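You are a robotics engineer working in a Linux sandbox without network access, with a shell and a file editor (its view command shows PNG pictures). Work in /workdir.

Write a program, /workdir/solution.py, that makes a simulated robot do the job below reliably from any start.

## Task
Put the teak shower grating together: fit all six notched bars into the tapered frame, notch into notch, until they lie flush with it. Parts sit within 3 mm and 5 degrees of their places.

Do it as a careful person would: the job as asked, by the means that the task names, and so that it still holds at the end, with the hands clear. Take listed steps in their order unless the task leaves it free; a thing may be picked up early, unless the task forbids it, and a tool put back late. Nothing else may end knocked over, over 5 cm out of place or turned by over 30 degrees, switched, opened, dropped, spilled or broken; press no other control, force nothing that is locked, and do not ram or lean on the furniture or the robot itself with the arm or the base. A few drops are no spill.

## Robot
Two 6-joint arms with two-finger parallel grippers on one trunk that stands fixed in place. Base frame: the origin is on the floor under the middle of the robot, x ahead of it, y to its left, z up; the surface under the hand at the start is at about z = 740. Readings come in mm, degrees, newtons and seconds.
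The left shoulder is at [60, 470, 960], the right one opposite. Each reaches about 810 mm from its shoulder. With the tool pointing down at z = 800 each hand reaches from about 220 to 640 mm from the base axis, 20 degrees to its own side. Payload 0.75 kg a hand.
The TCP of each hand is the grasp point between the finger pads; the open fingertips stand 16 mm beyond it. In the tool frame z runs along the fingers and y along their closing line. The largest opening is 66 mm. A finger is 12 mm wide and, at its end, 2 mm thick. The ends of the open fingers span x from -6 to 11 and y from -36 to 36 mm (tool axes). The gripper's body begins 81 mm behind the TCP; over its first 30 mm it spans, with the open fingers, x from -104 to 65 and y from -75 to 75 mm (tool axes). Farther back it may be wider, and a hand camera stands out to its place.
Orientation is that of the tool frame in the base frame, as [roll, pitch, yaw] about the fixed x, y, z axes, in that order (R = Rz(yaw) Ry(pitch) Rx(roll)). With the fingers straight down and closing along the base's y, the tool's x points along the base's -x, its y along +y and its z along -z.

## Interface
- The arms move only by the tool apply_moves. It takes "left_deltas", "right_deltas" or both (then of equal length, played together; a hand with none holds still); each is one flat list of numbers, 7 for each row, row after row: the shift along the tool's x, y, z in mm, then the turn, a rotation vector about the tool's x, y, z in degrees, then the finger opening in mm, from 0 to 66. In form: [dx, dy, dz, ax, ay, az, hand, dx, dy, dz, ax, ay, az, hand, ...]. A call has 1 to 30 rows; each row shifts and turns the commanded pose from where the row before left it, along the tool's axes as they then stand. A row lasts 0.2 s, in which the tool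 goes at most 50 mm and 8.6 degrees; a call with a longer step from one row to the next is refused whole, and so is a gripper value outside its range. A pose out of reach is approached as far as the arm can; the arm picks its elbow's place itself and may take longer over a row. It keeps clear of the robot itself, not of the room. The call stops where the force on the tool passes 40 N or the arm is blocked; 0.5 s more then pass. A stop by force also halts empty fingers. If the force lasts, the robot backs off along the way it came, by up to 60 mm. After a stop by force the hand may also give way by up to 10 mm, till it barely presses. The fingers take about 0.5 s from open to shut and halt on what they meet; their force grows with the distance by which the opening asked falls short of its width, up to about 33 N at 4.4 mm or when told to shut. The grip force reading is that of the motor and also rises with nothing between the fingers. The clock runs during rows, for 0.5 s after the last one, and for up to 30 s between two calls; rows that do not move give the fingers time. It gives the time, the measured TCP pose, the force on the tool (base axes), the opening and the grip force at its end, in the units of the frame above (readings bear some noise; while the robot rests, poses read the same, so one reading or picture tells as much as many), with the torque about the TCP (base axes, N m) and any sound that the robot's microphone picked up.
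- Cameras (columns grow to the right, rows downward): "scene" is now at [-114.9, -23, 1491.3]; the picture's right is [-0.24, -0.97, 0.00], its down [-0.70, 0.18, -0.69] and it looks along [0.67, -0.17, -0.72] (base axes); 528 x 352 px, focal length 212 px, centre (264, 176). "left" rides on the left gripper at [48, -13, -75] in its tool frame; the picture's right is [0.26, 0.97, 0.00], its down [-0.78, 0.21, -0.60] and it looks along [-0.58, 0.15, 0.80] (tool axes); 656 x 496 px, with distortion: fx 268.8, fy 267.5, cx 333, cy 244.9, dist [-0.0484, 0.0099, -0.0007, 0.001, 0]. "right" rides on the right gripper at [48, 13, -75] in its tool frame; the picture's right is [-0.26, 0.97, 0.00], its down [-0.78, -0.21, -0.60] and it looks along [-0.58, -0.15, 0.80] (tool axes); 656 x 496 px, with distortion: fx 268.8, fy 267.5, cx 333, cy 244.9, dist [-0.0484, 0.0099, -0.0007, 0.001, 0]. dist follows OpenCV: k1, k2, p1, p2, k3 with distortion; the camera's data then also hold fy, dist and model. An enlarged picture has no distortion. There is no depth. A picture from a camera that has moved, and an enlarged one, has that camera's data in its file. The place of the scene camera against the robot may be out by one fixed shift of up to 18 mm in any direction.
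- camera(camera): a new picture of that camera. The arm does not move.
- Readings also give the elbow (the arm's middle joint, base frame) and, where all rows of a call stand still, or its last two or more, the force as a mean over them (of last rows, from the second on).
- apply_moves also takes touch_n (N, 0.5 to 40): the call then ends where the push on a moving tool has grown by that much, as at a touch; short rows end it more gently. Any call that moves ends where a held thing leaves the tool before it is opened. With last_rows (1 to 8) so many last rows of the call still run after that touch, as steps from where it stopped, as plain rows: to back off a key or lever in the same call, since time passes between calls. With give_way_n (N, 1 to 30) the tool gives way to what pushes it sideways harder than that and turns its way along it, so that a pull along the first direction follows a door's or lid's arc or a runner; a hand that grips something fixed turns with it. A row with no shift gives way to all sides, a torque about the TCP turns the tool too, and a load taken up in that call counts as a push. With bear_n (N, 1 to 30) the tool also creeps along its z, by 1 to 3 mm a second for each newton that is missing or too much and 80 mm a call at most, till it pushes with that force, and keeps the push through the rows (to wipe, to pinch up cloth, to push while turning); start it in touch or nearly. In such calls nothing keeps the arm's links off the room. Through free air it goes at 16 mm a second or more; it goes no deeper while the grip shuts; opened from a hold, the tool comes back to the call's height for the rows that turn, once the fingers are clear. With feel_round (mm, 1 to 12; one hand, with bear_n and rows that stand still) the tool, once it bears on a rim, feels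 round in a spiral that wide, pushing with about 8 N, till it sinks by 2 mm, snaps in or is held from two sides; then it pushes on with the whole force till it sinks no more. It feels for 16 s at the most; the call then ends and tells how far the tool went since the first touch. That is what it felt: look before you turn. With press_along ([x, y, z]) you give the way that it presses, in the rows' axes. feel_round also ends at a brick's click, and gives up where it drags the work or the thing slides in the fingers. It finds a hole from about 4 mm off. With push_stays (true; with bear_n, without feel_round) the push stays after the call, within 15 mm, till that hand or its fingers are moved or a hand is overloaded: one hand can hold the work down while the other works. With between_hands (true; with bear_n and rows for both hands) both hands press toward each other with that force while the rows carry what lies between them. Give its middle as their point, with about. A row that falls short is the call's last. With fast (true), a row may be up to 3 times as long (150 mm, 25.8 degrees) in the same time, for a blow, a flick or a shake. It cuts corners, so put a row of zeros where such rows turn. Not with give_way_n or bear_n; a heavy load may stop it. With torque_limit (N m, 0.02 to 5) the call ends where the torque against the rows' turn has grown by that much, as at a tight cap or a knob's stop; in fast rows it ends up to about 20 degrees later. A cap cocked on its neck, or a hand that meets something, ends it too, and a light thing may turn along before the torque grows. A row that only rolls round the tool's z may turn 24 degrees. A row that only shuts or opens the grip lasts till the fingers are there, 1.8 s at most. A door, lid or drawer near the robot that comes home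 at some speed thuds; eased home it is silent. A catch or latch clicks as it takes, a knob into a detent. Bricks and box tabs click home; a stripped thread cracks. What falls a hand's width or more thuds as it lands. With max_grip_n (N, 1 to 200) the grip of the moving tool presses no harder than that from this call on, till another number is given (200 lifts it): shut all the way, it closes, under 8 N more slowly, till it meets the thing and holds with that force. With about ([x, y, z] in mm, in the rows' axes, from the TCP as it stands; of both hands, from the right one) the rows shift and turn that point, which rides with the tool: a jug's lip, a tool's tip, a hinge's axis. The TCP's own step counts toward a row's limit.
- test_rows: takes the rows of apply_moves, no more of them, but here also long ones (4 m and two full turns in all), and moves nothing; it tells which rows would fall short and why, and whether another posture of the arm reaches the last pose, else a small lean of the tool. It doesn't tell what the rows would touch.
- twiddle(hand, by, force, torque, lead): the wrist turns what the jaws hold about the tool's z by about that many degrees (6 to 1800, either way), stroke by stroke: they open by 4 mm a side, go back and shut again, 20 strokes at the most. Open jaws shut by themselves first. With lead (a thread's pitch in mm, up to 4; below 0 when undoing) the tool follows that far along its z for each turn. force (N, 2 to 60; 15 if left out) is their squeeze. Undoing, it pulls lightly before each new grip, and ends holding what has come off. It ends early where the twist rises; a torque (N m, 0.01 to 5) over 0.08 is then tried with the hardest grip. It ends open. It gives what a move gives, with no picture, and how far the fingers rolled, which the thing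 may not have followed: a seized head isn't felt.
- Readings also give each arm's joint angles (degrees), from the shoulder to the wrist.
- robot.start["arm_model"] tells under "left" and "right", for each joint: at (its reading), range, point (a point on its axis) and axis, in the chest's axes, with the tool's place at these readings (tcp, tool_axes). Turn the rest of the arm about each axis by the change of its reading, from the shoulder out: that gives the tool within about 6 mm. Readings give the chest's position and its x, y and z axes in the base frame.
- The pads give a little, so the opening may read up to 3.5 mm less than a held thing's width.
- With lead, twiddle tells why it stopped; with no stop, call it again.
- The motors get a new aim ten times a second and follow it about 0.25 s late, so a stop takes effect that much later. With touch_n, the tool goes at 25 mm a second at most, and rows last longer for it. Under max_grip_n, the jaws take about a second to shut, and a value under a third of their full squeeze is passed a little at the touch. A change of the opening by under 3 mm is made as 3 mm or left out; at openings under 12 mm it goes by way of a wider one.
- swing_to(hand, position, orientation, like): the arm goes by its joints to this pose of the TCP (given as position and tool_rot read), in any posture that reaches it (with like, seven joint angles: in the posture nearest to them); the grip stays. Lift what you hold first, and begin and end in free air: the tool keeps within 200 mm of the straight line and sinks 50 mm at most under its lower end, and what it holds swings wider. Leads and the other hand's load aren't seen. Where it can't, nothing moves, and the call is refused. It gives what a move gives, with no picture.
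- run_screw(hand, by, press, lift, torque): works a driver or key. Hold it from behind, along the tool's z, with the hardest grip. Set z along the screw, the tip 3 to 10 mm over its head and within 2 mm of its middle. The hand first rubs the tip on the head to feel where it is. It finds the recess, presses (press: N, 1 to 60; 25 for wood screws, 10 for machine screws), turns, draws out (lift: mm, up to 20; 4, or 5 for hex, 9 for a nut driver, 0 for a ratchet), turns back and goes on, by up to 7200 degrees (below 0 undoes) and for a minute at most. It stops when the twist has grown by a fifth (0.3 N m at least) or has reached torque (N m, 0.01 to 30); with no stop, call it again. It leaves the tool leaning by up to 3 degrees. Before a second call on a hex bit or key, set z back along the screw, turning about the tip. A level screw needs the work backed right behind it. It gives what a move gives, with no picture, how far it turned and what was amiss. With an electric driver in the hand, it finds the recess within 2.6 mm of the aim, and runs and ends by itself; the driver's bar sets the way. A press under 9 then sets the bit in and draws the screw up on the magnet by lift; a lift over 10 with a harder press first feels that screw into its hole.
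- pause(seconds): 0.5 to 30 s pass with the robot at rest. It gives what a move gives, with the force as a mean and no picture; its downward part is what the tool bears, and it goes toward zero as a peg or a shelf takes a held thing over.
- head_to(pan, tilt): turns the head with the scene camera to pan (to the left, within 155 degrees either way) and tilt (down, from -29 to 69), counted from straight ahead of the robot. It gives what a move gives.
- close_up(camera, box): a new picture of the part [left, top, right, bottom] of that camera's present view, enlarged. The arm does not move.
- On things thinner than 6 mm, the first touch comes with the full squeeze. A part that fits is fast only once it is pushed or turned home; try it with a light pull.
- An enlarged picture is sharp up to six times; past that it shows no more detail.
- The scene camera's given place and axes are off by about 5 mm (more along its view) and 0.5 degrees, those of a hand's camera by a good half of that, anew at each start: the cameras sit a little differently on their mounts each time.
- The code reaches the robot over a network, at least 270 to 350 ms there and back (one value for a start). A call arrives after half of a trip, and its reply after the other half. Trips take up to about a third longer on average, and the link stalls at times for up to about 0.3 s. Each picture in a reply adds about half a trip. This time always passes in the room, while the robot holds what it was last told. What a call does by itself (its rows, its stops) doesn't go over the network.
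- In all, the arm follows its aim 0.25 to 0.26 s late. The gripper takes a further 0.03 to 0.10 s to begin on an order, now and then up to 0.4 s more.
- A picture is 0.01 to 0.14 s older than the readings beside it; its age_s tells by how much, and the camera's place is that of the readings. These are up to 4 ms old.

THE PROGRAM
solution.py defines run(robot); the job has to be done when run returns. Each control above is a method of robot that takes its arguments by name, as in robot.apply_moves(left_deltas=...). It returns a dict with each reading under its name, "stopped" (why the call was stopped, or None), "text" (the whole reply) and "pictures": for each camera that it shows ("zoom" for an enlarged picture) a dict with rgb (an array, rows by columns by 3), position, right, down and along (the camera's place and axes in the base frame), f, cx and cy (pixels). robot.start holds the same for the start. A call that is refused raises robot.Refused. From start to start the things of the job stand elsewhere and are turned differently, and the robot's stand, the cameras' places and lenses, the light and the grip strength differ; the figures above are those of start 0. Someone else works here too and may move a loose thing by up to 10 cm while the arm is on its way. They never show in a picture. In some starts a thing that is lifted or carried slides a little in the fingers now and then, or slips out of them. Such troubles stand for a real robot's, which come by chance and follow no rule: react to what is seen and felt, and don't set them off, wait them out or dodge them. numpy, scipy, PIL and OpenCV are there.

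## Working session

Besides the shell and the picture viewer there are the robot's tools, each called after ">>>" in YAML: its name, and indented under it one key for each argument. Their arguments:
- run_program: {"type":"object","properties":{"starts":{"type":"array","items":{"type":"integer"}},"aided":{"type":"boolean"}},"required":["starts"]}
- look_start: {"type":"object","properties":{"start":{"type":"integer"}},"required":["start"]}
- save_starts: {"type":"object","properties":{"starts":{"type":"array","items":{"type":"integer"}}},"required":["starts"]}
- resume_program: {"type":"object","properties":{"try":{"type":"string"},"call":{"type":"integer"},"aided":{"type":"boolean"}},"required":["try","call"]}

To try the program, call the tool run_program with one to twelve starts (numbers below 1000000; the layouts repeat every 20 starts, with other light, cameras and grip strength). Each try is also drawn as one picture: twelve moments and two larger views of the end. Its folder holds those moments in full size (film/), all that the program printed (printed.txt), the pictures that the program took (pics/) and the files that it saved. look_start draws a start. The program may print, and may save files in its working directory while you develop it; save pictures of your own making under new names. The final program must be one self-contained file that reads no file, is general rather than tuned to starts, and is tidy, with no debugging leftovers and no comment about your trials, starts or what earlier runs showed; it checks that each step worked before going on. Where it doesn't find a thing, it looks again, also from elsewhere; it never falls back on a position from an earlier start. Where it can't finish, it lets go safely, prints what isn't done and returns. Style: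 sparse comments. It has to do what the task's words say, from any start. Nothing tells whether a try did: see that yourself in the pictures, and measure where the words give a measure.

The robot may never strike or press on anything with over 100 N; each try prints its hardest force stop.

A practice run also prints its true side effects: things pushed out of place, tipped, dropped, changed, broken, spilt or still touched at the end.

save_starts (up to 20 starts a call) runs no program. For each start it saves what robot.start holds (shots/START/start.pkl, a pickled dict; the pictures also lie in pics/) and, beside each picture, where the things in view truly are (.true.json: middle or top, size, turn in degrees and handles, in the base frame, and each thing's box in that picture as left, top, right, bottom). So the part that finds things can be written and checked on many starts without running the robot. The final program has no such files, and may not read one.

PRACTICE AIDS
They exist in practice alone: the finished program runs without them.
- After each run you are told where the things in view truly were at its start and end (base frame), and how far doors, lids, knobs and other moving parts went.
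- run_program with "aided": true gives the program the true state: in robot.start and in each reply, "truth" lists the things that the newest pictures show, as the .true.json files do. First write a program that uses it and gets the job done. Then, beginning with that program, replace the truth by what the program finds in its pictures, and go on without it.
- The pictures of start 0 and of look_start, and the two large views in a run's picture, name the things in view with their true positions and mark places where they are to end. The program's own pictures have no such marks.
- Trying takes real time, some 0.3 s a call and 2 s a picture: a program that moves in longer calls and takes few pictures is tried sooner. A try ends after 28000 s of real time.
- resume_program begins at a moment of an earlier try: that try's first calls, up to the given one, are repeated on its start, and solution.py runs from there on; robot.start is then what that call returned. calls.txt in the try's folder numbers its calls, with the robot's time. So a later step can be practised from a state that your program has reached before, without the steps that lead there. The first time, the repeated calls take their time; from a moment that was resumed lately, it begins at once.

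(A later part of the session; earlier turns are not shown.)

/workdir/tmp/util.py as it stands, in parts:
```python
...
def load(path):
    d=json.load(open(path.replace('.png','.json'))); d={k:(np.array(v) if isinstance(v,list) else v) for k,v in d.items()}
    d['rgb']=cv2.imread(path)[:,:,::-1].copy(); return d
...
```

View /workdir/tmp/a.png

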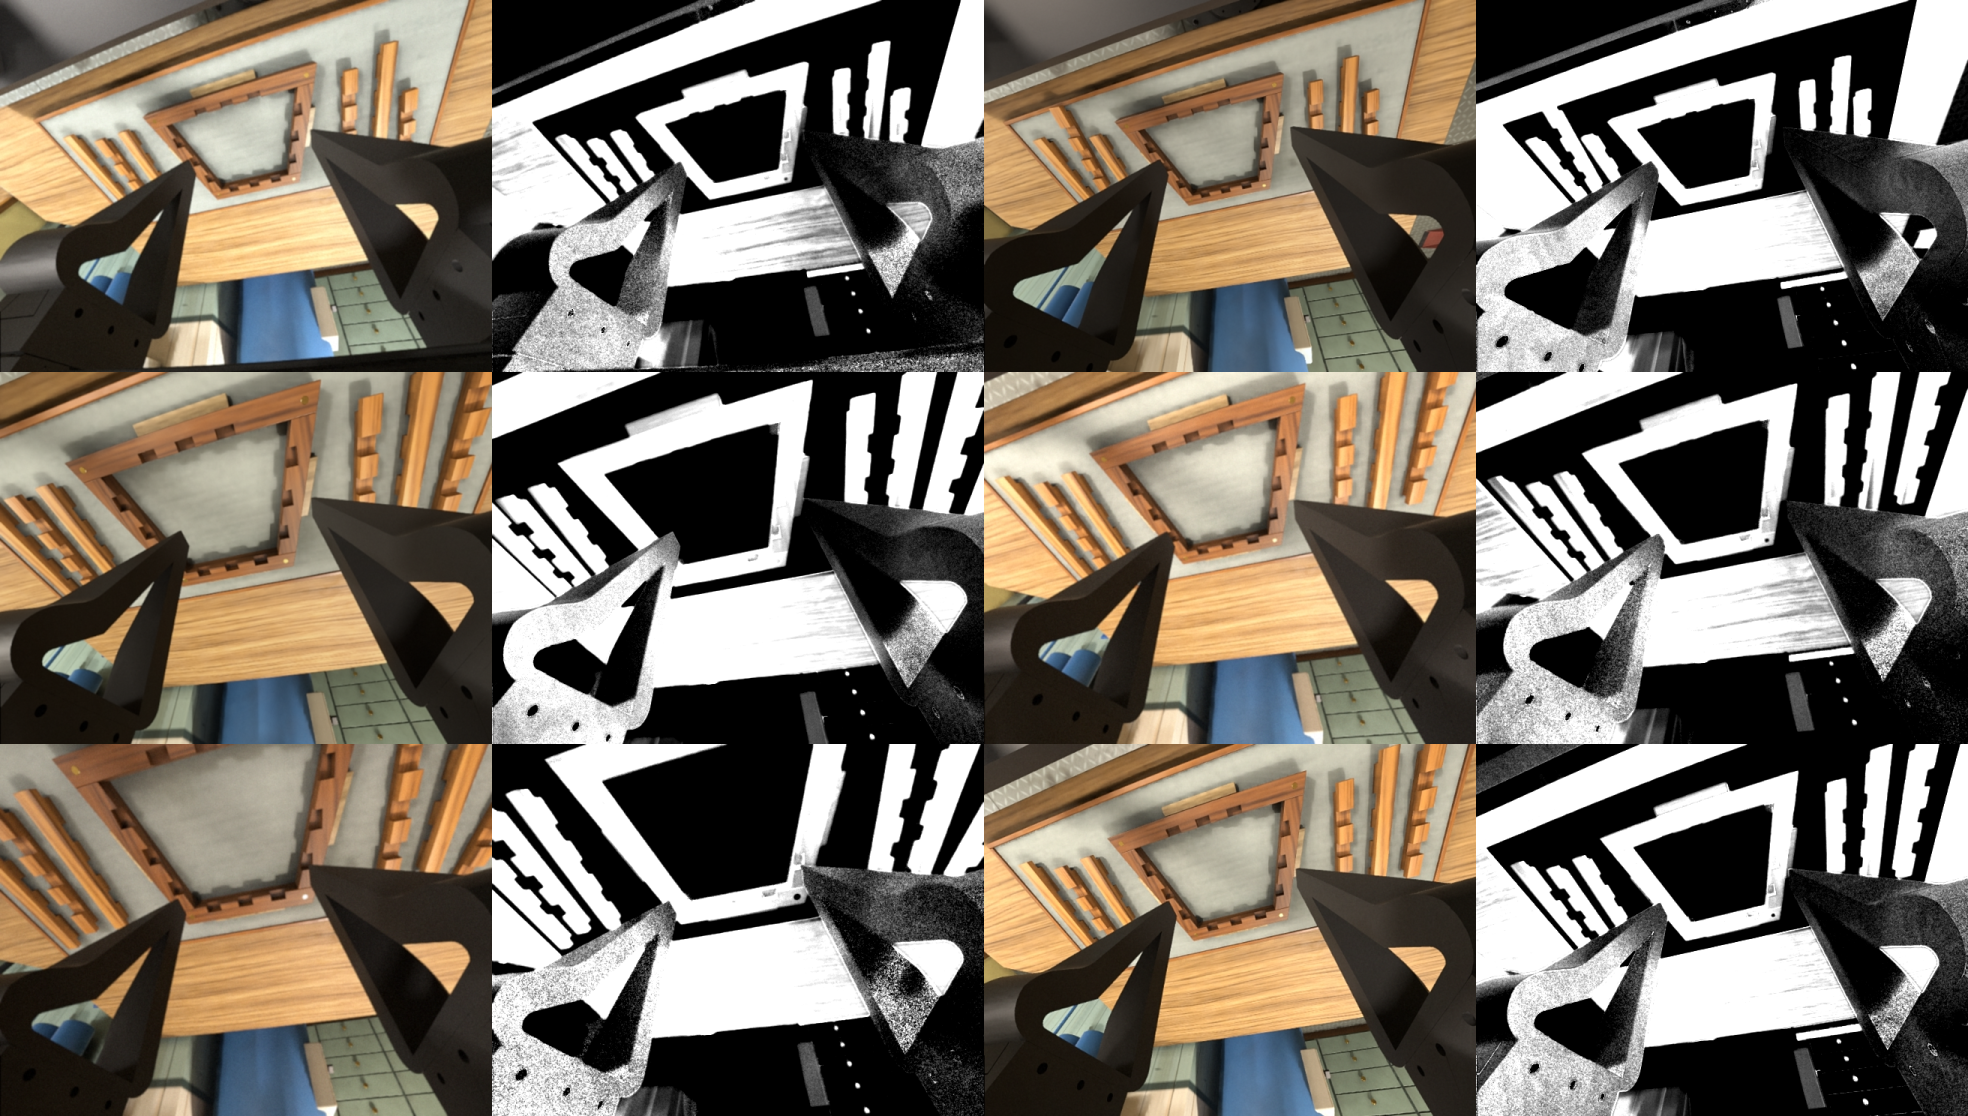

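```bash
cd /workdir && ls -la . tmp runs && cat tmp/vis0.py && cat tmp/kin.py && cat tmp/util.py && cat solution.py
```

```text
.:
total 32
drwxr-xr-x  7 agent agent 4096 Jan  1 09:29 .
drwxr-xr-x 22 root  root  4096 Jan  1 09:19 ..
drwxr-xr-x  2 agent agent 4096 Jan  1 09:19 pics
drwxr-xr-x  7 agent agent 4096 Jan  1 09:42 runs
drwxr-xr-x 22 agent agent 4096 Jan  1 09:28 shots
-rw-r--r--  1 agent agent 2715 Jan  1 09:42 solution.py
drwxr-xr-x  3 agent agent 4096 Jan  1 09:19 start0
drwxr-xr-x  2 agent agent 4096 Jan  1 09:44 tmp

runs:
total 28
drwxr-xr-x 7 agent agent 4096 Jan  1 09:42 .
drwxr-xr-x 7 agent agent 4096 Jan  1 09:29 ..
drwxr-xr-x 3 agent agent 4096 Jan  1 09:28 002_start1
drwxr-xr-x 4 agent agent 4096 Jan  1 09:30 003_start0
drwxr-xr-x 4 agent agent 4096 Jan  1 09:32 004_start0
drwxr-xr-x 4 agent agent 4096 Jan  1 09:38 005_start0
drwxr-xr-x 4 agent agent 4096 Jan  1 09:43 006_start0

tmp:
total 10252
drwxr-xr-x 2 agent agent    4096 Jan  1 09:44 .
drwxr-xr-x 7 agent agent    4096 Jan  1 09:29 ..
-rw-r--r-- 1 agent agent 2881315 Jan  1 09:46 a.png
-rw-r--r-- 1 agent agent 1814144 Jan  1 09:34 b.png
-rw-r--r-- 1 agent agent    1370 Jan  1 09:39 kin.py
-rw-r--r-- 1 agent agent 2931194 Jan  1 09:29 m0.png
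-rw-r--r-- 1 agent agent 2820632 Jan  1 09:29 m1.png
-rw-r--r-- 1 agent agent     623 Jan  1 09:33 mont.py
-rw-r--r-- 1 agent agent     887 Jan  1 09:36 t1.py
-rw-r--r-- 1 agent agent    2637 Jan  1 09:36 t2.py
-rw-r--r-- 1 agent agent    1812 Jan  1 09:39 t3.py
-rw-r--r-- 1 agent agent    3286 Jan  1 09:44 t4.py
-rw-r--r-- 1 agent agent    1430 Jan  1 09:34 util.py
-rw-r--r-- 1 agent agent    6336 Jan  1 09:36 vis0.py
import numpy as np, cv2
from scipy.spatial.transform import Rotation as Rot
def pose(R=np.eye(3), p=(0,0,0)):
    T=np.eye(4); T[:3,:3]=R; T[:3,3]=p; return T
def rot(v): return Rot.from_rotvec(v).as_matrix()
def rz(d): return rot([0,0,np.radians(d)])
def ap(T,P): return P@T[:3,:3].T+T[:3,3]
inv=np.linalg.inv
def box(x0,x1,y0,y1,z0,z1): return ([(x0,y0),(x1,y0),(x1,y1),(x0,y1)],z0,z1)
class Shape:
    def __init__(s,prisms,step=2.0):
        N=[];D=[];E=[]
        for poly,z0,z1 in prisms:
            q=np.array(poly,float)
            if np.sum(q[:,0]*np.roll(q[:,1],-1)-q[:,1]*np.roll(q[:,0],-1))<0: q=q[::-1]
            e=np.roll(q,-1,0)-q; n=np.c_[e[:,1],-e[:,0],np.zeros(4)]/np.linalg.norm(e,axis=1)[:,None]
            up=np.array([0,0,1.])
            N.append(np.r_[n,[up,-up]]); D.append(np.r_[(n[:,:2]*q).sum(1),z1,-z0])
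            for i in range(4):
                a,b=q[i],q[(i+1)%4]
                E+= [(np.r_[a,z1],np.r_[b,z1],n[i],up),(np.r_[a,z0],np.r_[b,z0],n[i],-up),(np.r_[a,z0],np.r_[a,z1],n[i],n[i-1])]
        s.N=np.array(N); s.D=np.array(D)
        P=[];T=[];A=[];B=[];I=[]
        for k,(a,b,n1,n2) in enumerate(E):
            L=np.linalg.norm(b-a); m=max(1,int((L-2)/step)); t=(1+(np.arange(m)+.5)*(L-2)/m)/L
            P.append(a+t[:,None]*(b-a)); T+=[(b-a)/L]*m; A+=[n1]*m; B+=[n2]*m; I+=[k]*m
        P=np.concatenate(P);T,A,B,I=map(np.array,(T,A,B,I))
        i1,i2,i3=[s.inside(P+.3*d) for d in (A-B,B-A,A+B)]
        k=~i1&~i2&~i3
        s.P,s.T,s.A,s.B,s.I=P[k],T[k],A[k],B[k],I[k]
    def inside(s,P):
        return ((np.einsum('mkj,nj->nmk',s.N,P)-s.D)<0).all(2).any(1)
    def hit(s,O,V):
        # distance (in V) of first hit from the one origin O
        a=s.D-s.N@O; b=np.einsum('mkj,nj->nmk',s.N,V); b=np.where(abs(b)<1e-9,1e-9,b); t=a/b
        t0=np.where(b<0,t,-np.inf).max(2); t1=np.where(b>0,t,np.inf).min(2)
        return np.where((t0<t1)&(t0>0),t0,np.inf).min(1)
def frame_prisms(L=117,Li=89.5,W=130.75,Wi=103.5,g=11.3,pe=101,ps=114.5,d=11,H=26,k=.25):
    out=[]; wo=lambda x:W-k*x; wi=lambda x:Wi-k*x
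    for s in (1,-1):
        def trap(x0,x1,z0,z1): out.append(([(x0,-wo(x0)),(x1,-wo(x1)),(x1,wo(x1)),(x0,wo(x0))],z0,z1))
        trap(s*Li,s*L,-H,-d); trap(s*pe,s*L,-d,0)
        for y in (-25,25): out.append(box(s*Li,s*pe,y-25+g,y+25-g,-d,0))
        for t in (1,-1): out.append(([(s*Li,t*(50+g)),(s*pe,t*(50+g)),(s*pe,t*wo(s*pe)),(s*Li,t*wo(s*Li))],-d,0))
        def side(x0,x1,y0,y1,z0,z1): out.append(([(x0,s*y0),(x1,s*y1),(x1,s*wo(x1)),(x0,s*wo(x0))],z0,z1))
        side(-Li,Li,wi(-Li),wi(Li),-H,-d)
        xs=[-Li,-50-g,-50+g,-g,g,50-g,50+g,Li]
        for i in range(7):
            a,b=xs[i:i+2]
            if i%2: y=ps-k*(a+b)/2; side(a,b,y,y,-d,0)
            else: side(a,b,wi(a),wi(b),-d,0)
    return out
def bar_prisms(half,sh,bearer,g=11.3,w=11,d=11):
    e=half if bearer else sh
    xs=[-e,-50-g,-50+g,-g,g,50-g,50+g,e]
    if bearer: return [box(-sh,sh,-w,w,-22,-d)]+[box(xs[i],xs[i+1],-w,w,-d,0) for i in (0,2,4,6)]
    return [box(-half,half,-w,w,-d,0)]+[box(xs[i],xs[i+1],-w,w,-22,-d) for i in (0,2,4,6)]
class View:
    def __init__(s,p):
        s.rgb=p['rgb']; s.f=np.array([p['f'],p.get('fy',p['f'])]); s.c=np.array([p['cx'],p['cy']]); s.dist=p.get('dist')
        U,_,V=np.linalg.svd(np.array([p['right'],p['down'],p['along']]).T); s.T=pose(U@V,p['position'])
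        s.lin=np.log(cv2.GaussianBlur(s.rgb.astype(np.float32),(0,0),.7)+12)
        s.img=cv2.GaussianBlur(s.rgb.astype(np.float32),(0,0),.7)
    def px(s,q):
        x=q[...,:2]/np.maximum(q[...,2:],1e-3)
        if s.dist is not None:
            k1,k2,p1,p2,k3=s.dist; r2=np.minimum((x*x).sum(-1),4); u,v=x[...,0],x[...,1]; m=1+r2*(k1+r2*(k2+r2*k3))
            x=np.stack([u*m+2*p1*u*v+p2*(r2+2*u*u),v*m+p1*(r2+2*v*v)+2*p2*u*v],-1)
        return x*s.f+s.c-OFF
OFF=0.0
def visible(v,shape,T,others=()):
    # T: object->camera
    q=ap(T,shape.P); uv=v.px(q); h,w=v.rgb.shape[:2]
    k=np.where((q[:,2]>20)&(uv[:,0]>3)&(uv[:,0]<w-4)&(uv[:,1]>3)&(uv[:,1]<h-4))[0]
    for sh,To in [(shape,T)]+list(others):
        Ti=inv(To); p=ap(T,shape.P[k]+.05*(shape.A[k]+shape.B[k]))
        k=k[sh.hit(Ti[:3,3],p@Ti[:3,:3].T)>.9995]
    return k
def measure(v,shape,T,k,R,dark=0):
    q=ap(T,shape.P[k]); uv=v.px(q); t=v.px(q+.5*shape.T[k]@T[:3,:3].T)-uv; t/=np.linalg.norm(t,axis=1)[:,None]+1e-9
    n=np.c_[-t[:,1],t[:,0]]
    o=np.arange(-R-2,R+2.01,.5)
    g=(uv[:,None,None]+o[None,:,None,None]*n[:,None,None]+np.array([-1.5,0,1.5])[None,None,:,None]*t[:,None,None]).astype(np.float32).reshape(len(k),-1,2)
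    prof=cv2.remap(v.img,g[...,0],g[...,1],cv2.INTER_LINEAR,borderMode=cv2.BORDER_REPLICATE).reshape(len(k),len(o),3,3).mean(2)
    d=np.linalg.norm(prof[:,2:]-prof[:,:-2],axis=2); oo=o[1:-1]
    d2=d*np.exp(-.5*(oo/R)**2); d2[:,[0,-1]]=0
    d2[:,1:-1]*=(d[:,1:-1]>=d[:,2:])&(d[:,1:-1]>=d[:,:-2])
    j=np.clip(d2.argmax(1),1,len(oo)-2); i=np.arange(len(k)); a,b,c=d[i,j-1],d[i,j],d[i,j+1]
    off=oo[j]+.5*np.clip(.5*(a-c)/np.minimum(a-2*b+c,-1e-6),-1,1)
    ok=(d2.max(1)>4)
    if dark:
        sat=(prof[...,0]-prof[...,2]); ok&=~(((prof.max(2)<dark)&(sat<12)).sum(1)>3)
    return uv+off[:,None]*n,n,np.where(ok,np.minimum(b/25,1),0),off
def fit(views,shape,T,sched=(24,16,10,6,4,3,2),dark=0,others=()):
    for R in sched:
        obs=[]
        for v in views:
            k=visible(v,shape,T,others)
            if len(k)>3:
                Rv=max(2,R*v.f[0]/views[0].f[0]); obs.append((v,k,Rv)+measure(v,shape,T,k,Rv,dark))
        for it in range(5):
            H=np.zeros((6,6)); g=np.zeros(6)
            for v,k,Rv,m,n,w,_ in obs:
                q=ap(T,shape.P[k]); r=((m-v.px(q))*n).sum(1)
                dq=np.stack([((v.px(q+e*.01)-v.px(q))*n).sum(1)/.01 for e in np.eye(3)],1)@T[:3,:3]
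                J=np.c_[dq,np.cross(shape.P[k],dq)]; s=Rv/4
                ww=w/(1+(r/s)**2)**2/s**2; H+=J.T@(J*ww[:,None]); g+=J.T@(ww*r)
            x=np.linalg.solve(H+np.diag([1e-3]*3+[10]*3),g); T=T@pose(rot(x[3:]),x[:3])
    return T,obs
def draw(v,shape,T,others=(),s=2,im=None,col=(0,255,0)):
    if im is None: im=cv2.resize(v.rgb[:,:,::-1],None,fx=s,fy=s,interpolation=cv2.INTER_CUBIC)
    k=visible(v,shape,T,others)
    for u in v.px(ap(T,shape.P[k])): cv2.circle(im,tuple(np.round(((u+.5)*s-.5)*8).astype(int)),8,col,-1,cv2.LINE_AA,3)
    return im
import numpy as np
from scipy.spatial.transform import Rotation as Rot
def pose(R=np.eye(3), p=(0,0,0)):
    T=np.eye(4); T[:3,:3]=R; T[:3,3]=p; return T
def rot(v): return Rot.from_rotvec(v).as_matrix()
def readT(r,h): return pose(Rot.from_euler('xyz',r[h+'_tool_rot'],degrees=True).as_matrix(),r[h+'_position'])
J=[0,1,3,4,5,6]
class Kin:
    def __init__(s,start,h):
        m=start['arm_model'][h]; s.at=np.array(m['at'])[J]; s.pt=np.array(m['point'])[J]+start['chest position']; s.ax=np.array(m['axis'])[J]; s.ax/=np.linalg.norm(s.ax,axis=1)[:,None]
        U,_,V=np.linalg.svd(np.array(m['tool_axes']).T); s.T0=pose(U@V,np.array(m['tcp'])+start['chest position']); s.rng=np.array(m['range'])[J]
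    def fk(s,q,jac=False):
        T=np.eye(4); A=[];P=[]
        for i in range(6):
            A.append(T[:3,:3]@s.ax[i]); P.append(T[:3,:3]@s.pt[i]+T[:3,3])
            R=rot(s.ax[i]*np.radians(q[i]-s.at[i])); T=T@pose(R,s.pt[i]-R@s.pt[i])
        T=T@s.T0
        if jac: return T,np.r_[np.cross(A,T[:3,3]-np.array(P)).T,np.array(A).T]*np.pi/180
        return T
    def ik(s,G,q):
        q=np.array(q,float)
        for _ in range(30):
            T,Jm=s.fk(q,True); e=np.r_[G[:3,3]-T[:3,3],Rot.from_matrix(G[:3,:3]@T[:3,:3].T).as_rotvec()]
            d=np.linalg.solve(Jm,e); q+=d*min(1,15/abs(d).max())
            if abs(d).max()<1e-4: break
        return q
import cv2,json,numpy as np
from scipy.spatial.transform import Rotation as Rot
def load(path):
    d=json.load(open(path.replace('.png','.json'))); d={k:(np.array(v) if isinstance(v,list) else v) for k,v in d.items()}
    d['rgb']=cv2.imread(path)[:,:,::-1].copy(); return d
def camRt(p):
    R=np.array([p['right'],p['down'],p['along']]); U,_,V=np.linalg.svd(R); return U@V,np.array(p['position'],float)
def proj(p,R,c,X):
    q=(np.asarray(X,float)-c)@R.T; x=q[...,0]/q[...,2]; y=q[...,1]/q[...,2]
    if 'dist' in p:
        k1,k2,p1,p2,k3=p['dist']; r2=x*x+y*y; s=1+k1*r2+k2*r2*r2+k3*r2**3
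        x,y=x*s+2*p1*x*y+p2*(r2+2*x*x),y*s+p1*(r2+2*y*y)+2*p2*x*y
    return np.stack([p['f']*x+p['cx'],p.get('fy',p['f'])*y+p['cy']],-1)
def rect(p,R,c,cen,z,hx,hy,s=4,grid=10):
    xs=cen[0]+np.arange(hx*s,-hx*s-1,-1)/s; ys=cen[1]+np.arange(hy*s,-hy*s-1,-1)/s
    X=np.stack(list(np.meshgrid(xs,ys,indexing='ij'))+[np.full((len(xs),len(ys)),z)],-1)
    uv=proj(p,R,c,X).astype(np.float32)
    im=cv2.remap(p['rgb'],uv[...,0],uv[...,1],cv2.INTER_CUBIC)[:,:,::-1].copy()
    if grid:
        for v in range(-hx//grid*grid,hx+1,grid):
            r=int((hx-v)*s); cv2.line(im,(0,r),(12,r),(0,255,0),1); cv2.putText(im,str(v),(14,r+4),0,.35,(0,255,0),1)
        for v in range(-hy//grid*grid,hy+1,grid):
            r=int((hy-v)*s); cv2.line(im,(r,0),(r,12),(0,255,0),1); cv2.putText(im,str(v),(r-10,24),0,.35,(0,255,0),1)
    return im
import numpy as np, pickle, cv2
from scipy.spatial.transform import Rotation as Rot

def pose(r, h):
    return np.array(r[h+'_position'], float), Rot.from_euler('xyz', r[h+'_tool_rot'], degrees=True).as_matrix()

def down(yaw, pitch=0):
    return Rot.from_euler('z', yaw, degrees=True).as_matrix() @ Rot.from_euler('y', pitch, degrees=True).as_matrix() @ np.diag([-1., 1, -1])

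LOG = []
def rows(p0, R0, p1, R1, g, step=40, ang=8):
    rv = Rot.from_matrix(R0.T @ R1).as_rotvec()
    n = int(max(1, np.ceil(np.linalg.norm(p1-p0)/step), np.ceil(np.degrees(np.linalg.norm(rv))/ang)))
    out = []; R = R0
    for i in range(n):
        out += list(R.T @ (p1-p0)/n) + list(np.degrees(rv)/n) + [g]
        R = R @ Rot.from_rotvec(rv/n).as_matrix()
    return [float(x) for x in out]

def run(robot):
    r = robot.start
    
    cmd = {h: pose(r, h) for h in ('left', 'right')}
    def go(h, p, R, g=66):
        p = np.array(p, float)
        r = robot.apply_moves(**{h+'_deltas': rows(*cmd[h], p, R, g)})
        cmd[h] = (p, R)
        q, Q = pose(r, h)
        print(h, 'err', (q-p).round(1), np.degrees(Rot.from_matrix(Q @ R.T).as_rotvec()).round(2), r['stopped'], r['time_s'], list(r['pictures']), r[h+'_ft_force'])
        LOG.append(r)
        return r
    def zoom(c, box):
        r = robot.close_up(camera=c, box=box)
        pass
        LOG.append(r)


    def cam(c):
        r = robot.camera(camera=c); LOG.append(r)

    print(robot.test_rows(right_deltas=[0,0,0,0,0,0,66]))
    print(robot.test_rows(right_deltas=[-700,0,0,0,0,0,66])['text'])
    go('left', [400, 300, 1000], down(0, 0))
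    go('right', [480, -250, 900], down(0, 0))
    go('right', [480, -250, 800], down(0, 0))
    for g in (66, 44, 22, 0):
        go('right', [480, -250, 800], down(0, 0), g); r = robot.pause(seconds=1); print(r['right_finger_gap'], r['right_grip_force']); cam('right'); zoom('right', [210, 110, 490, 320])
    zoom('scene', [235, 120, 355, 200])
    for z in (785, 780, 775, 770, 765, 760, 755, 750, 745, 740, 750, 760, 770, 780, 800):
        r = go('right', [480, -250, z], down(0, 0), 0); print(z, r['right_position'], r['right_moment'])
        if z in (785, 765, 740): cam('right')
    go('right', [505, -250, 840], down(0, 0), 22)
    go('right', [505, -250, 840], down(90, 0), 22); zoom('scene', [235, 100, 355, 180]); cam('scene')
    go('right', [505, -250, 840], down(0, 0), 22)
    go('right', [505, -250, 840], down(-90, 0), 22); zoom('scene', [235, 100, 355, 180])
    r = robot.swing_to(hand='right', position=[400, -400, 900], orientation=[180, 0, 180]); print(r['text'])
    r = robot.head_to(pan=-20, tilt=52); print(r['text'], r['pictures'].keys())
    pickle.dump(LOG, open('log.pkl', 'wb'))
```

View /workdir/start0/pics/000_scene.png

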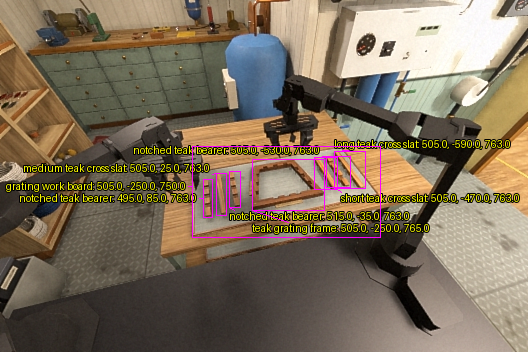

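```bash
cd /workdir && ls runs/004_start0/pics | grep png | tr '\n' ' '; echo; ls runs/006_start0/pics | grep png | tr '\n' ' '; cat tmp/mont.py; cat tmp/t2.py; cat tmp/t4.py; cat shots/0/pics/000_scene.true.json; python3 -c "
import pickle
s=pickle.load(open('shots/0/start.pkl','rb'))
print(s.keys()); print(s['arm_model'])"
```

```text
000_left.png 000_right.png 000_scene.png 003_right.png 004_zoom.png 005_zoom.png 006_zoom.png 007_zoom.png 010_right.png 011_zoom.png 012_zoom.png 013_zoom.png 014_zoom.png 017_right.png 018_zoom.png 019_zoom.png 020_zoom.png 021_zoom.png 024_right.png 025_zoom.png 026_zoom.png 027_zoom.png 028_zoom.png 030_right.png 033_right.png 034_zoom.png 035_zoom.png 036_zoom.png 037_zoom.png 040_right.png 041_zoom.png 042_zoom.png 043_zoom.png 044_zoom.png 048_left.png 049_zoom.png 050_zoom.png 051_zoom.png 052_zoom.png 055_left.png 056_zoom.png 057_zoom.png 058_zoom.png 059_zoom.png 062_zoom.png 063_zoom.png 064_zoom.png 
000_left.png 000_right.png 000_scene.png 009_right.png 010_zoom.png 014_right.png 015_zoom.png 019_right.png 020_zoom.png 023_right.png 024_zoom.png 025_zoom.png 028_right.png 034_right.png 041_right.png 050_zoom.png 051_scene.png 055_zoom.png import cv2,numpy as np,sys
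def mont(files,out,cols=2,size=(656,496),label=True):
    ims=[]
    for f in files:
        im=cv2.imread(f) if isinstance(f,str) else f
        im=cv2.resize(im,size,interpolation=cv2.INTER_AREA) if (im.shape[1],im.shape[0])!=size else im.copy()
        if label and isinstance(f,str): cv2.putText(im,f.split('/')[-1],(4,14),0,0.5,(0,255,0),1)
        ims.append(im)
    while len(ims)%cols: ims.append(np.zeros_like(ims[0]))
    cv2.imwrite(out,np.vstack([np.hstack(ims[i:i+cols]) for i in range(0,len(ims),cols)]))
if __name__=='__main__':
    mont(sys.argv[3:],sys.argv[1],int(sys.argv[2]))
import sys; sys.path.insert(0,'tmp')
import vis0
from vis0 import *
from util import load
from scipy.optimize import least_squares
def edges(prisms):
    E=[]
    for poly,z0,z1 in prisms:
        q=np.array(poly,float)
        if np.sum(q[:,0]*np.roll(q[:,1],-1)-q[:,1]*np.roll(q[:,0],-1))<0: q=q[::-1]
        for i in range(4):
            a,b=q[i],q[(i+1)%4]
            E+= [(np.r_[a,z1],np.r_[b,z1]),(np.r_[a,z0],np.r_[b,z0]),(np.r_[a,z0],np.r_[a,z1])]
    return np.array(E)
def geofit(maker,par,free,sets,W,first=(30,30,24,24,16,16,10,6,4,3,2),init=None):
    Ts=[]
    F=Shape(maker(**par),1.0)
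    for i,vs in enumerate(sets):
        T,_=fit(vs[:1],F,init[i] if init else inv(vs[0].T)@W,first,dark=70); Ts.append(T)
    for it in range(3):
        F=Shape(maker(**par),1.0); E0=edges(maker(**par))
        a,b=E0[F.I,0],E0[F.I,1]; t=(((F.P-a)*(b-a)).sum(1)/((b-a)**2).sum(1))[:,None]
        dP=[]
        for k in free:
            E=edges(maker(**{**par,k:par[k]+.01})); dP.append((E[F.I,0]*(1-t)+E[F.I,1]*t-F.P)/.01)
        dP=np.array(dP); obs=[]
        for i,vs in enumerate(sets):
            use=vs[1:] or vs
            Ts[i],o=fit(use,F,Ts[i],(5,4,3),dark=70); obs.append(o)
        def res(x):
            out=[]; P=F.P+np.tensordot(x[:len(free)],dP,1)
            for i,o in enumerate(obs):
                y=x[len(free)+6*i:][:6]; T=Ts[i]@pose(rot(y[3:]/100),y[:3])
                for v,k,Rv,m,n,w,_ in o: out.append((((m-v.px(ap(T,P[k])))*n).sum(1))*(w>.5))
            return np.concatenate(out)
        s=least_squares(res,np.zeros(len(free)+6*len(sets)),loss='cauchy',f_scale=.4)
        for k,d in zip(free,s.x): par[k]+=d
        print({k:round(float(par[k]),2) for k in free},np.median(abs(s.fun[s.fun!=0])))
    return Ts
if __name__=='__main__':
  d='runs/004_start0/pics/'
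  sets=[[View(load(d+n+'.png')) for n in names] for names in (['003_right','004_zoom','005_zoom','006_zoom','007_zoom'],['010_right','011_zoom','012_zoom','013_zoom','014_zoom'],['017_right','018_zoom','019_zoom','020_zoom','021_zoom'],['024_right','025_zoom','026_zoom','027_zoom','028_zoom'])]
  for off in (0,0.5):
    vis0.OFF=off
    par=dict(L=117,Li=89.5,W=130.75,Wi=103.5,g=11.3,pe=101,ps=114.5,d=11,H=26,k=.25)
    Ts=geofit(frame_prisms,par,['L','Li','W','Wi','g','pe','ps','d','H'],sets,pose(p=[505,-250,778]))
    F=Shape(frame_prisms(**par))
    for vs,T in zip(sets,Ts):
        for v in vs:
            k=visible(v,F,T)
            if len(k)<50: continue
            m,n,w,o=measure(v,F,T,k,3,70); g=(w>.5)&(abs(o)<1.5)
            print(np.linalg.lstsq(n[g],o[g],rcond=None)[0].round(2),end=' ')
        print()
import sys; sys.path.insert(0,'tmp')
import vis0,pickle
from vis0 import *
from kin import readT
from util import load
from mont import mont
from scipy.optimize import least_squares
np.set_printoptions(suppress=True,linewidth=200,precision=2)
vis0.OFF=.5
data=[]
for s in range(20):
    st=pickle.load(open(f'shots/{s}/start.pkl','rb'))
    for h in ('left','right'):
        v=View(st['pictures'][h]); M=inv(readT(st,h))@v.T
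        data.append((v,M,st[h+'_finger_gap'],len(data)))
print(np.mean([d[1] for d in data[::2]],0).round(4).tolist()); print(np.mean([d[1] for d in data[1::2]],0).round(4).tolist())
print(np.std([d[1] for d in data[::2]],0))
Mr=data[1][1]
for n,g in (('010_zoom',66),('015_zoom',44),('020_zoom',22),('009_right',66),('014_right',44),('019_right',22)):
    data.append((View(load(f'runs/006_start0/pics/{n}.png')),Mr,g,1))
# triangulate
vz=[d[0] for d in data[40:43]]
pts={'A':[(1,[(506,123),(429,143),(354,160)]),(-1,[(81,228),(146,213),(213,196)])],'B':[(1,[(508,185),(436,204),(365,217)]),(-1,[(107,278),(168,265),(232,249)])],'D':[(1,[(514,120),(440,139),(364,158)]),(-1,[(72,230),(137,214),(203,198)])]}
def res(x):
    o=[]
    for i,k in enumerate(pts):
        for sg,uv in pts[k]:
            for v,g,u in zip(vz,(66,44,22),uv):
                P=x[3*i:3*i+3]+[0,g/2,0]; P[1]*=sg; o.append(v.px(ap(inv(Mr),P-[0,x[9],0]))-u)
    return np.concatenate(o)
s=least_squares(res,[6,0,16,-6,0,16,6,2,16,0]); print(s.x,abs(s.fun).max())
def segs(x):
    A=[x[0],x[1],x[2]];B=[x[3],x[4],x[5]];C=[x[6],x[7],-30];D=[x[8],x[9],x[2]];E=[x[10],x[11],-15]
    return [(A,B),(B,C),(D,E)]
def samples(x,g):
    P=[];T=[]
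    for sg in (1,-1):
        for a,b in segs(x):
            a=(np.array(a)+[0,g/2,0])*[1,sg,1]; b=(np.array(b)+[0,g/2,0])*[1,sg,1]
            t=np.linspace(.15,.85,12)[:,None]; P.append(a+t*(b-a)); T+=[(b-a)/np.linalg.norm(b-a)]*12
    return np.concatenate(P),np.array(T)
x=s.x; x0=np.array([x[0],0,x[2],x[3],0,x[5],-15,0,x[6],2.5,22,14])
class S: pass
cam=np.zeros((40,6))
def camT(M,c): return inv(pose(p=c[:3])@M@pose(rot(c[3:]/100)))
for R in (30,20,14,10,6,4,3,2):
    obs=[]
    for v,M,g,i in data:
        sh=S(); sh.P,sh.T=samples(x0,g); obs.append(measure(v,sh,camT(M,cam[i]),np.arange(len(sh.P)),R))
    def res(z):
        c=z[12:].reshape(40,6); o=[(c/[3,3,3,.5,.5,.5]).ravel()*R/10]
        for (v,M,g,i),(m,n,w,_) in zip(data,obs):
            o.append(((m-v.px(ap(camT(M,c[i]),samples(z[:12],g)[0])))*n).sum(1)*w*(.3 if v.dist is not None else .5))
        return np.r_[np.concatenate(o),z[1]*10,z[4]*10,z[7]*3,(z[2]-z[5])*3]
    from scipy.sparse import lil_matrix
    n=len(res(np.r_[x0,cam.ravel()])); Sp=lil_matrix((n,252)); Sp[240:,:12]=1
    for j in range(240): Sp[j,12+j]=1
    for k,d in enumerate(data): Sp[240+72*k:312+72*k,12+6*d[3]:18+6*d[3]]=1
    s=least_squares(res,np.r_[x0,cam.ravel()],loss='soft_l1',f_scale=R/15,jac_sparsity=Sp,max_nfev=15); x0=s.x[:12]; cam=s.x[12:].reshape(40,6)
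    print(R,x0,cam.mean(0),cam.std(0),np.median(abs(s.fun[240:])))
print(cam[:10])
ims=[]
for v,M,g,i in data[:6]+data[40:]:
    im=v.rgb[:,:,::-1].copy()
    for u in v.px(ap(camT(M,cam[i]),samples(x0,g)[0])): cv2.circle(im,tuple(np.round(u).astype(int)),1,(0,255,0),-1)
    ims.append(im)
mont(ims,'tmp/a.png',4,(492,372))
{"time_s": 0.0, "things": [{"name": "notched teak bearer", "centre": [495.0, 85.0, 763.0], "size": [22.0, 201.0, 22.0], "yaw": -90.0, "tilt": 0, "foot_top_z": [752.0, 774.0], "box": [203, 179, 212, 217]}, {"name": "notched teak bearer", "centre": [505.0, -530.0, 763.0], "size": [22.0, 201.0, 22.0], "yaw": -90.0, "tilt": 0, "foot_top_z": [752.0, 774.0], "box": [326, 156, 350, 187]}, {"name": "notched teak bearer", "centre": [515.0, -35.0, 763.0], "size": [22.0, 201.0, 22.0], "yaw": -90.0, "tilt": 0, "foot_top_z": [752.0, 774.0], "box": [229, 171, 240, 207]}, {"name": "long teak cross slat", "centre": [505.0, -590.0, 763.0], "size": [253.0, 22.0, 22.0], "yaw": 0.0, "tilt": 0, "foot_top_z": [752.0, 774.0], "box": [334, 151, 365, 188]}, {"name": "medium teak cross slat", "centre": [505.0, 25.0, 763.0], "size": [228.0, 22.0, 22.0], "yaw": 180.0, "tilt": 0, "foot_top_z": [752.0, 774.0], "box": [216, 173, 226, 215]}, {"name": "short teak cross slat", "centre": [505.0, -470.0, 763.0], "size": [203.0, 22.0, 22.0], "yaw": 180.0, "tilt": 0, "foot_top_z": [752.0, 774.0], "box": [314, 157, 337, 189]}, {"name": "teak grating frame", "centre": [505.0, -250.0, 765.0], "size": [320.0, 234.0, 26.0], "yaw": -90.0, "tilt": 0, "foot_top_z": [752.0, 778.0], "box": [252, 159, 324, 210]}, {"name": "grating work board", "centre": [505.0, -250.0, 750.0], "size": [800.0, 350.0, 20.0], "yaw": -90.0, "tilt": 0, "foot_top_z": [740.0, 760.0], "box": [192, 146, 380, 237]}]}dict_keys(['stopped',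 'text', 'time_s', 'left_position', 'left_tool_rot', 'left_ft_force', 'left_moment', 'left_finger_gap', 'left_grip_force', 'left_joint angles', 'left_elbow', 'right_position', 'right_tool_rot', 'right_ft_force', 'right_moment', 'right_finger_gap', 'right_grip_force', 'right_joint angles', 'right_elbow', 'chest position', 'chest axes', 'head pan, tilt', 'pictures', 'arm_model'])
{'left': {'at': [52.33, 19.16, 0.0, 71.58, 0.05, 89.91, 52.23], 'range': [[-175.0, 175.0], [-104.0, 70.0], [0.0, 0.0], [2.0, 178.0], [-175.0, 175.0], [-105.0, 126.0], [-175.0, 175.0]], 'point': [[60.0, 470.0, -48.0], [60.0, 470.0, 0.0], [60.0, 470.0, 0.0], [154.5, 347.5, 263.8], [276.7, 189.2, 261.3], [337.8, 110.1, 260.0], [337.0, 111.0, 155.2]], 'axis': [[0.0, 0.0, -1.0], [0.7916, 0.6111, 0.0], [0.0, 0.0, 0.0], [0.7916, 0.6111, 0.0], [-0.611, 0.7915, 0.0129], [0.7916, 0.6111, -0.0009], [0.0076, -0.0084, 0.9999]], 'slides': [False, False, False, False, False, False, False], 'tcp': [336.4, 111.8, 60.3], 'tool_axes': [[-1.0, 0.001, 0.0069], [0.001, 1.0, 0.0084], [-0.0069, 0.0084, -0.9999]]}, 'right': {'at': [40.42, 6.75, 0.0, 80.04, 0.0, 93.83, 40.3], 'range': [[-175.0, 175.0], [-104.0, 70.0], [0.0, 0.0], [2.0, 178.0], [-175.0, 175.0], [-105.0, 126.0], [-175.0, 175.0]], 'point': [[60.0, -470.0, -48.1], [60.0, -470.0, 0.0], [60.0, -470.0, 0.0], [131.9, -408.8, 290.9], [283.9, -279.3, 302.1], [359.9, -214.6, 307.7], [359.0, -215.3, 203.0]], 'axis': [[0.0, 0.0, 1.0], [-0.6484, 0.7613, 0.0], [0.0, 0.0, 0.0], [-0.6484, 0.7613, 0.0], [0.7601, 0.6473, 0.056], [-0.6484, 0.7613, 0.0], [-0.0083, -0.007, -0.9999]], 'slides': [False, False, False, False, False, False, False], 'tcp': [358.3, -216.0, 108.0], 'tool_axes': [[-1.0, -0.0012, 0.0075], [-0.0012, 1.0, -0.007], [-0.0075, -0.007, -0.9999]]}}
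```

```bash
cd /workdir && python3 tmp/mont.py tmp/a.png 3 runs/004_start0/pics/06[234]*.png runs/006_start0/pics/*right.png | head; cat runs/006_start0/calls.txt | head -50
```

```text
1 0.2 s test_rows
2 0.5 s test_rows
3 2.5 s apply_moves
4 4.5 s apply_moves
5 5.9 s apply_moves
6 6.9 s apply_moves
7 8.8 s pause
8 9.1 s camera
9 9.5 s close_up
10 10.9 s apply_moves
11 12.7 s pause
12 13.0 s camera
13 13.5 s close_up
14 14.9 s apply_moves
15 16.7 s pause
16 17.0 s camera
17 17.5 s close_up
18 18.9 s apply_moves
19 20.7 s pause
20 21.0 s camera
21 21.4 s close_up
22 22.0 s close_up
23 23.2 s apply_moves
24 23.5 s camera
25 24.7 s apply_moves
26 25.7 s apply_moves
27 26.7 s apply_moves
28 27.8 s apply_moves
29 28.1 s camera
30 29.2 s apply_moves
31 30.3 s apply_moves
32 31.3 s apply_moves
33 32.3 s apply_moves
34 33.7 s apply_moves
35 34.0 s camera
36 35.2 s apply_moves
37 36.2 s apply_moves
38 37.2 s apply_moves
39 38.2 s apply_moves
40 39.3 s apply_moves
41 40.5 s apply_moves
42 43.7 s apply_moves
43 44.0 s close_up
44 44.5 s camera
45 47.9 s apply_moves
46 51.1 s apply_moves
47 51.4 s close_up
48 53.9 s swing_to
49 55.3 s head_to
```

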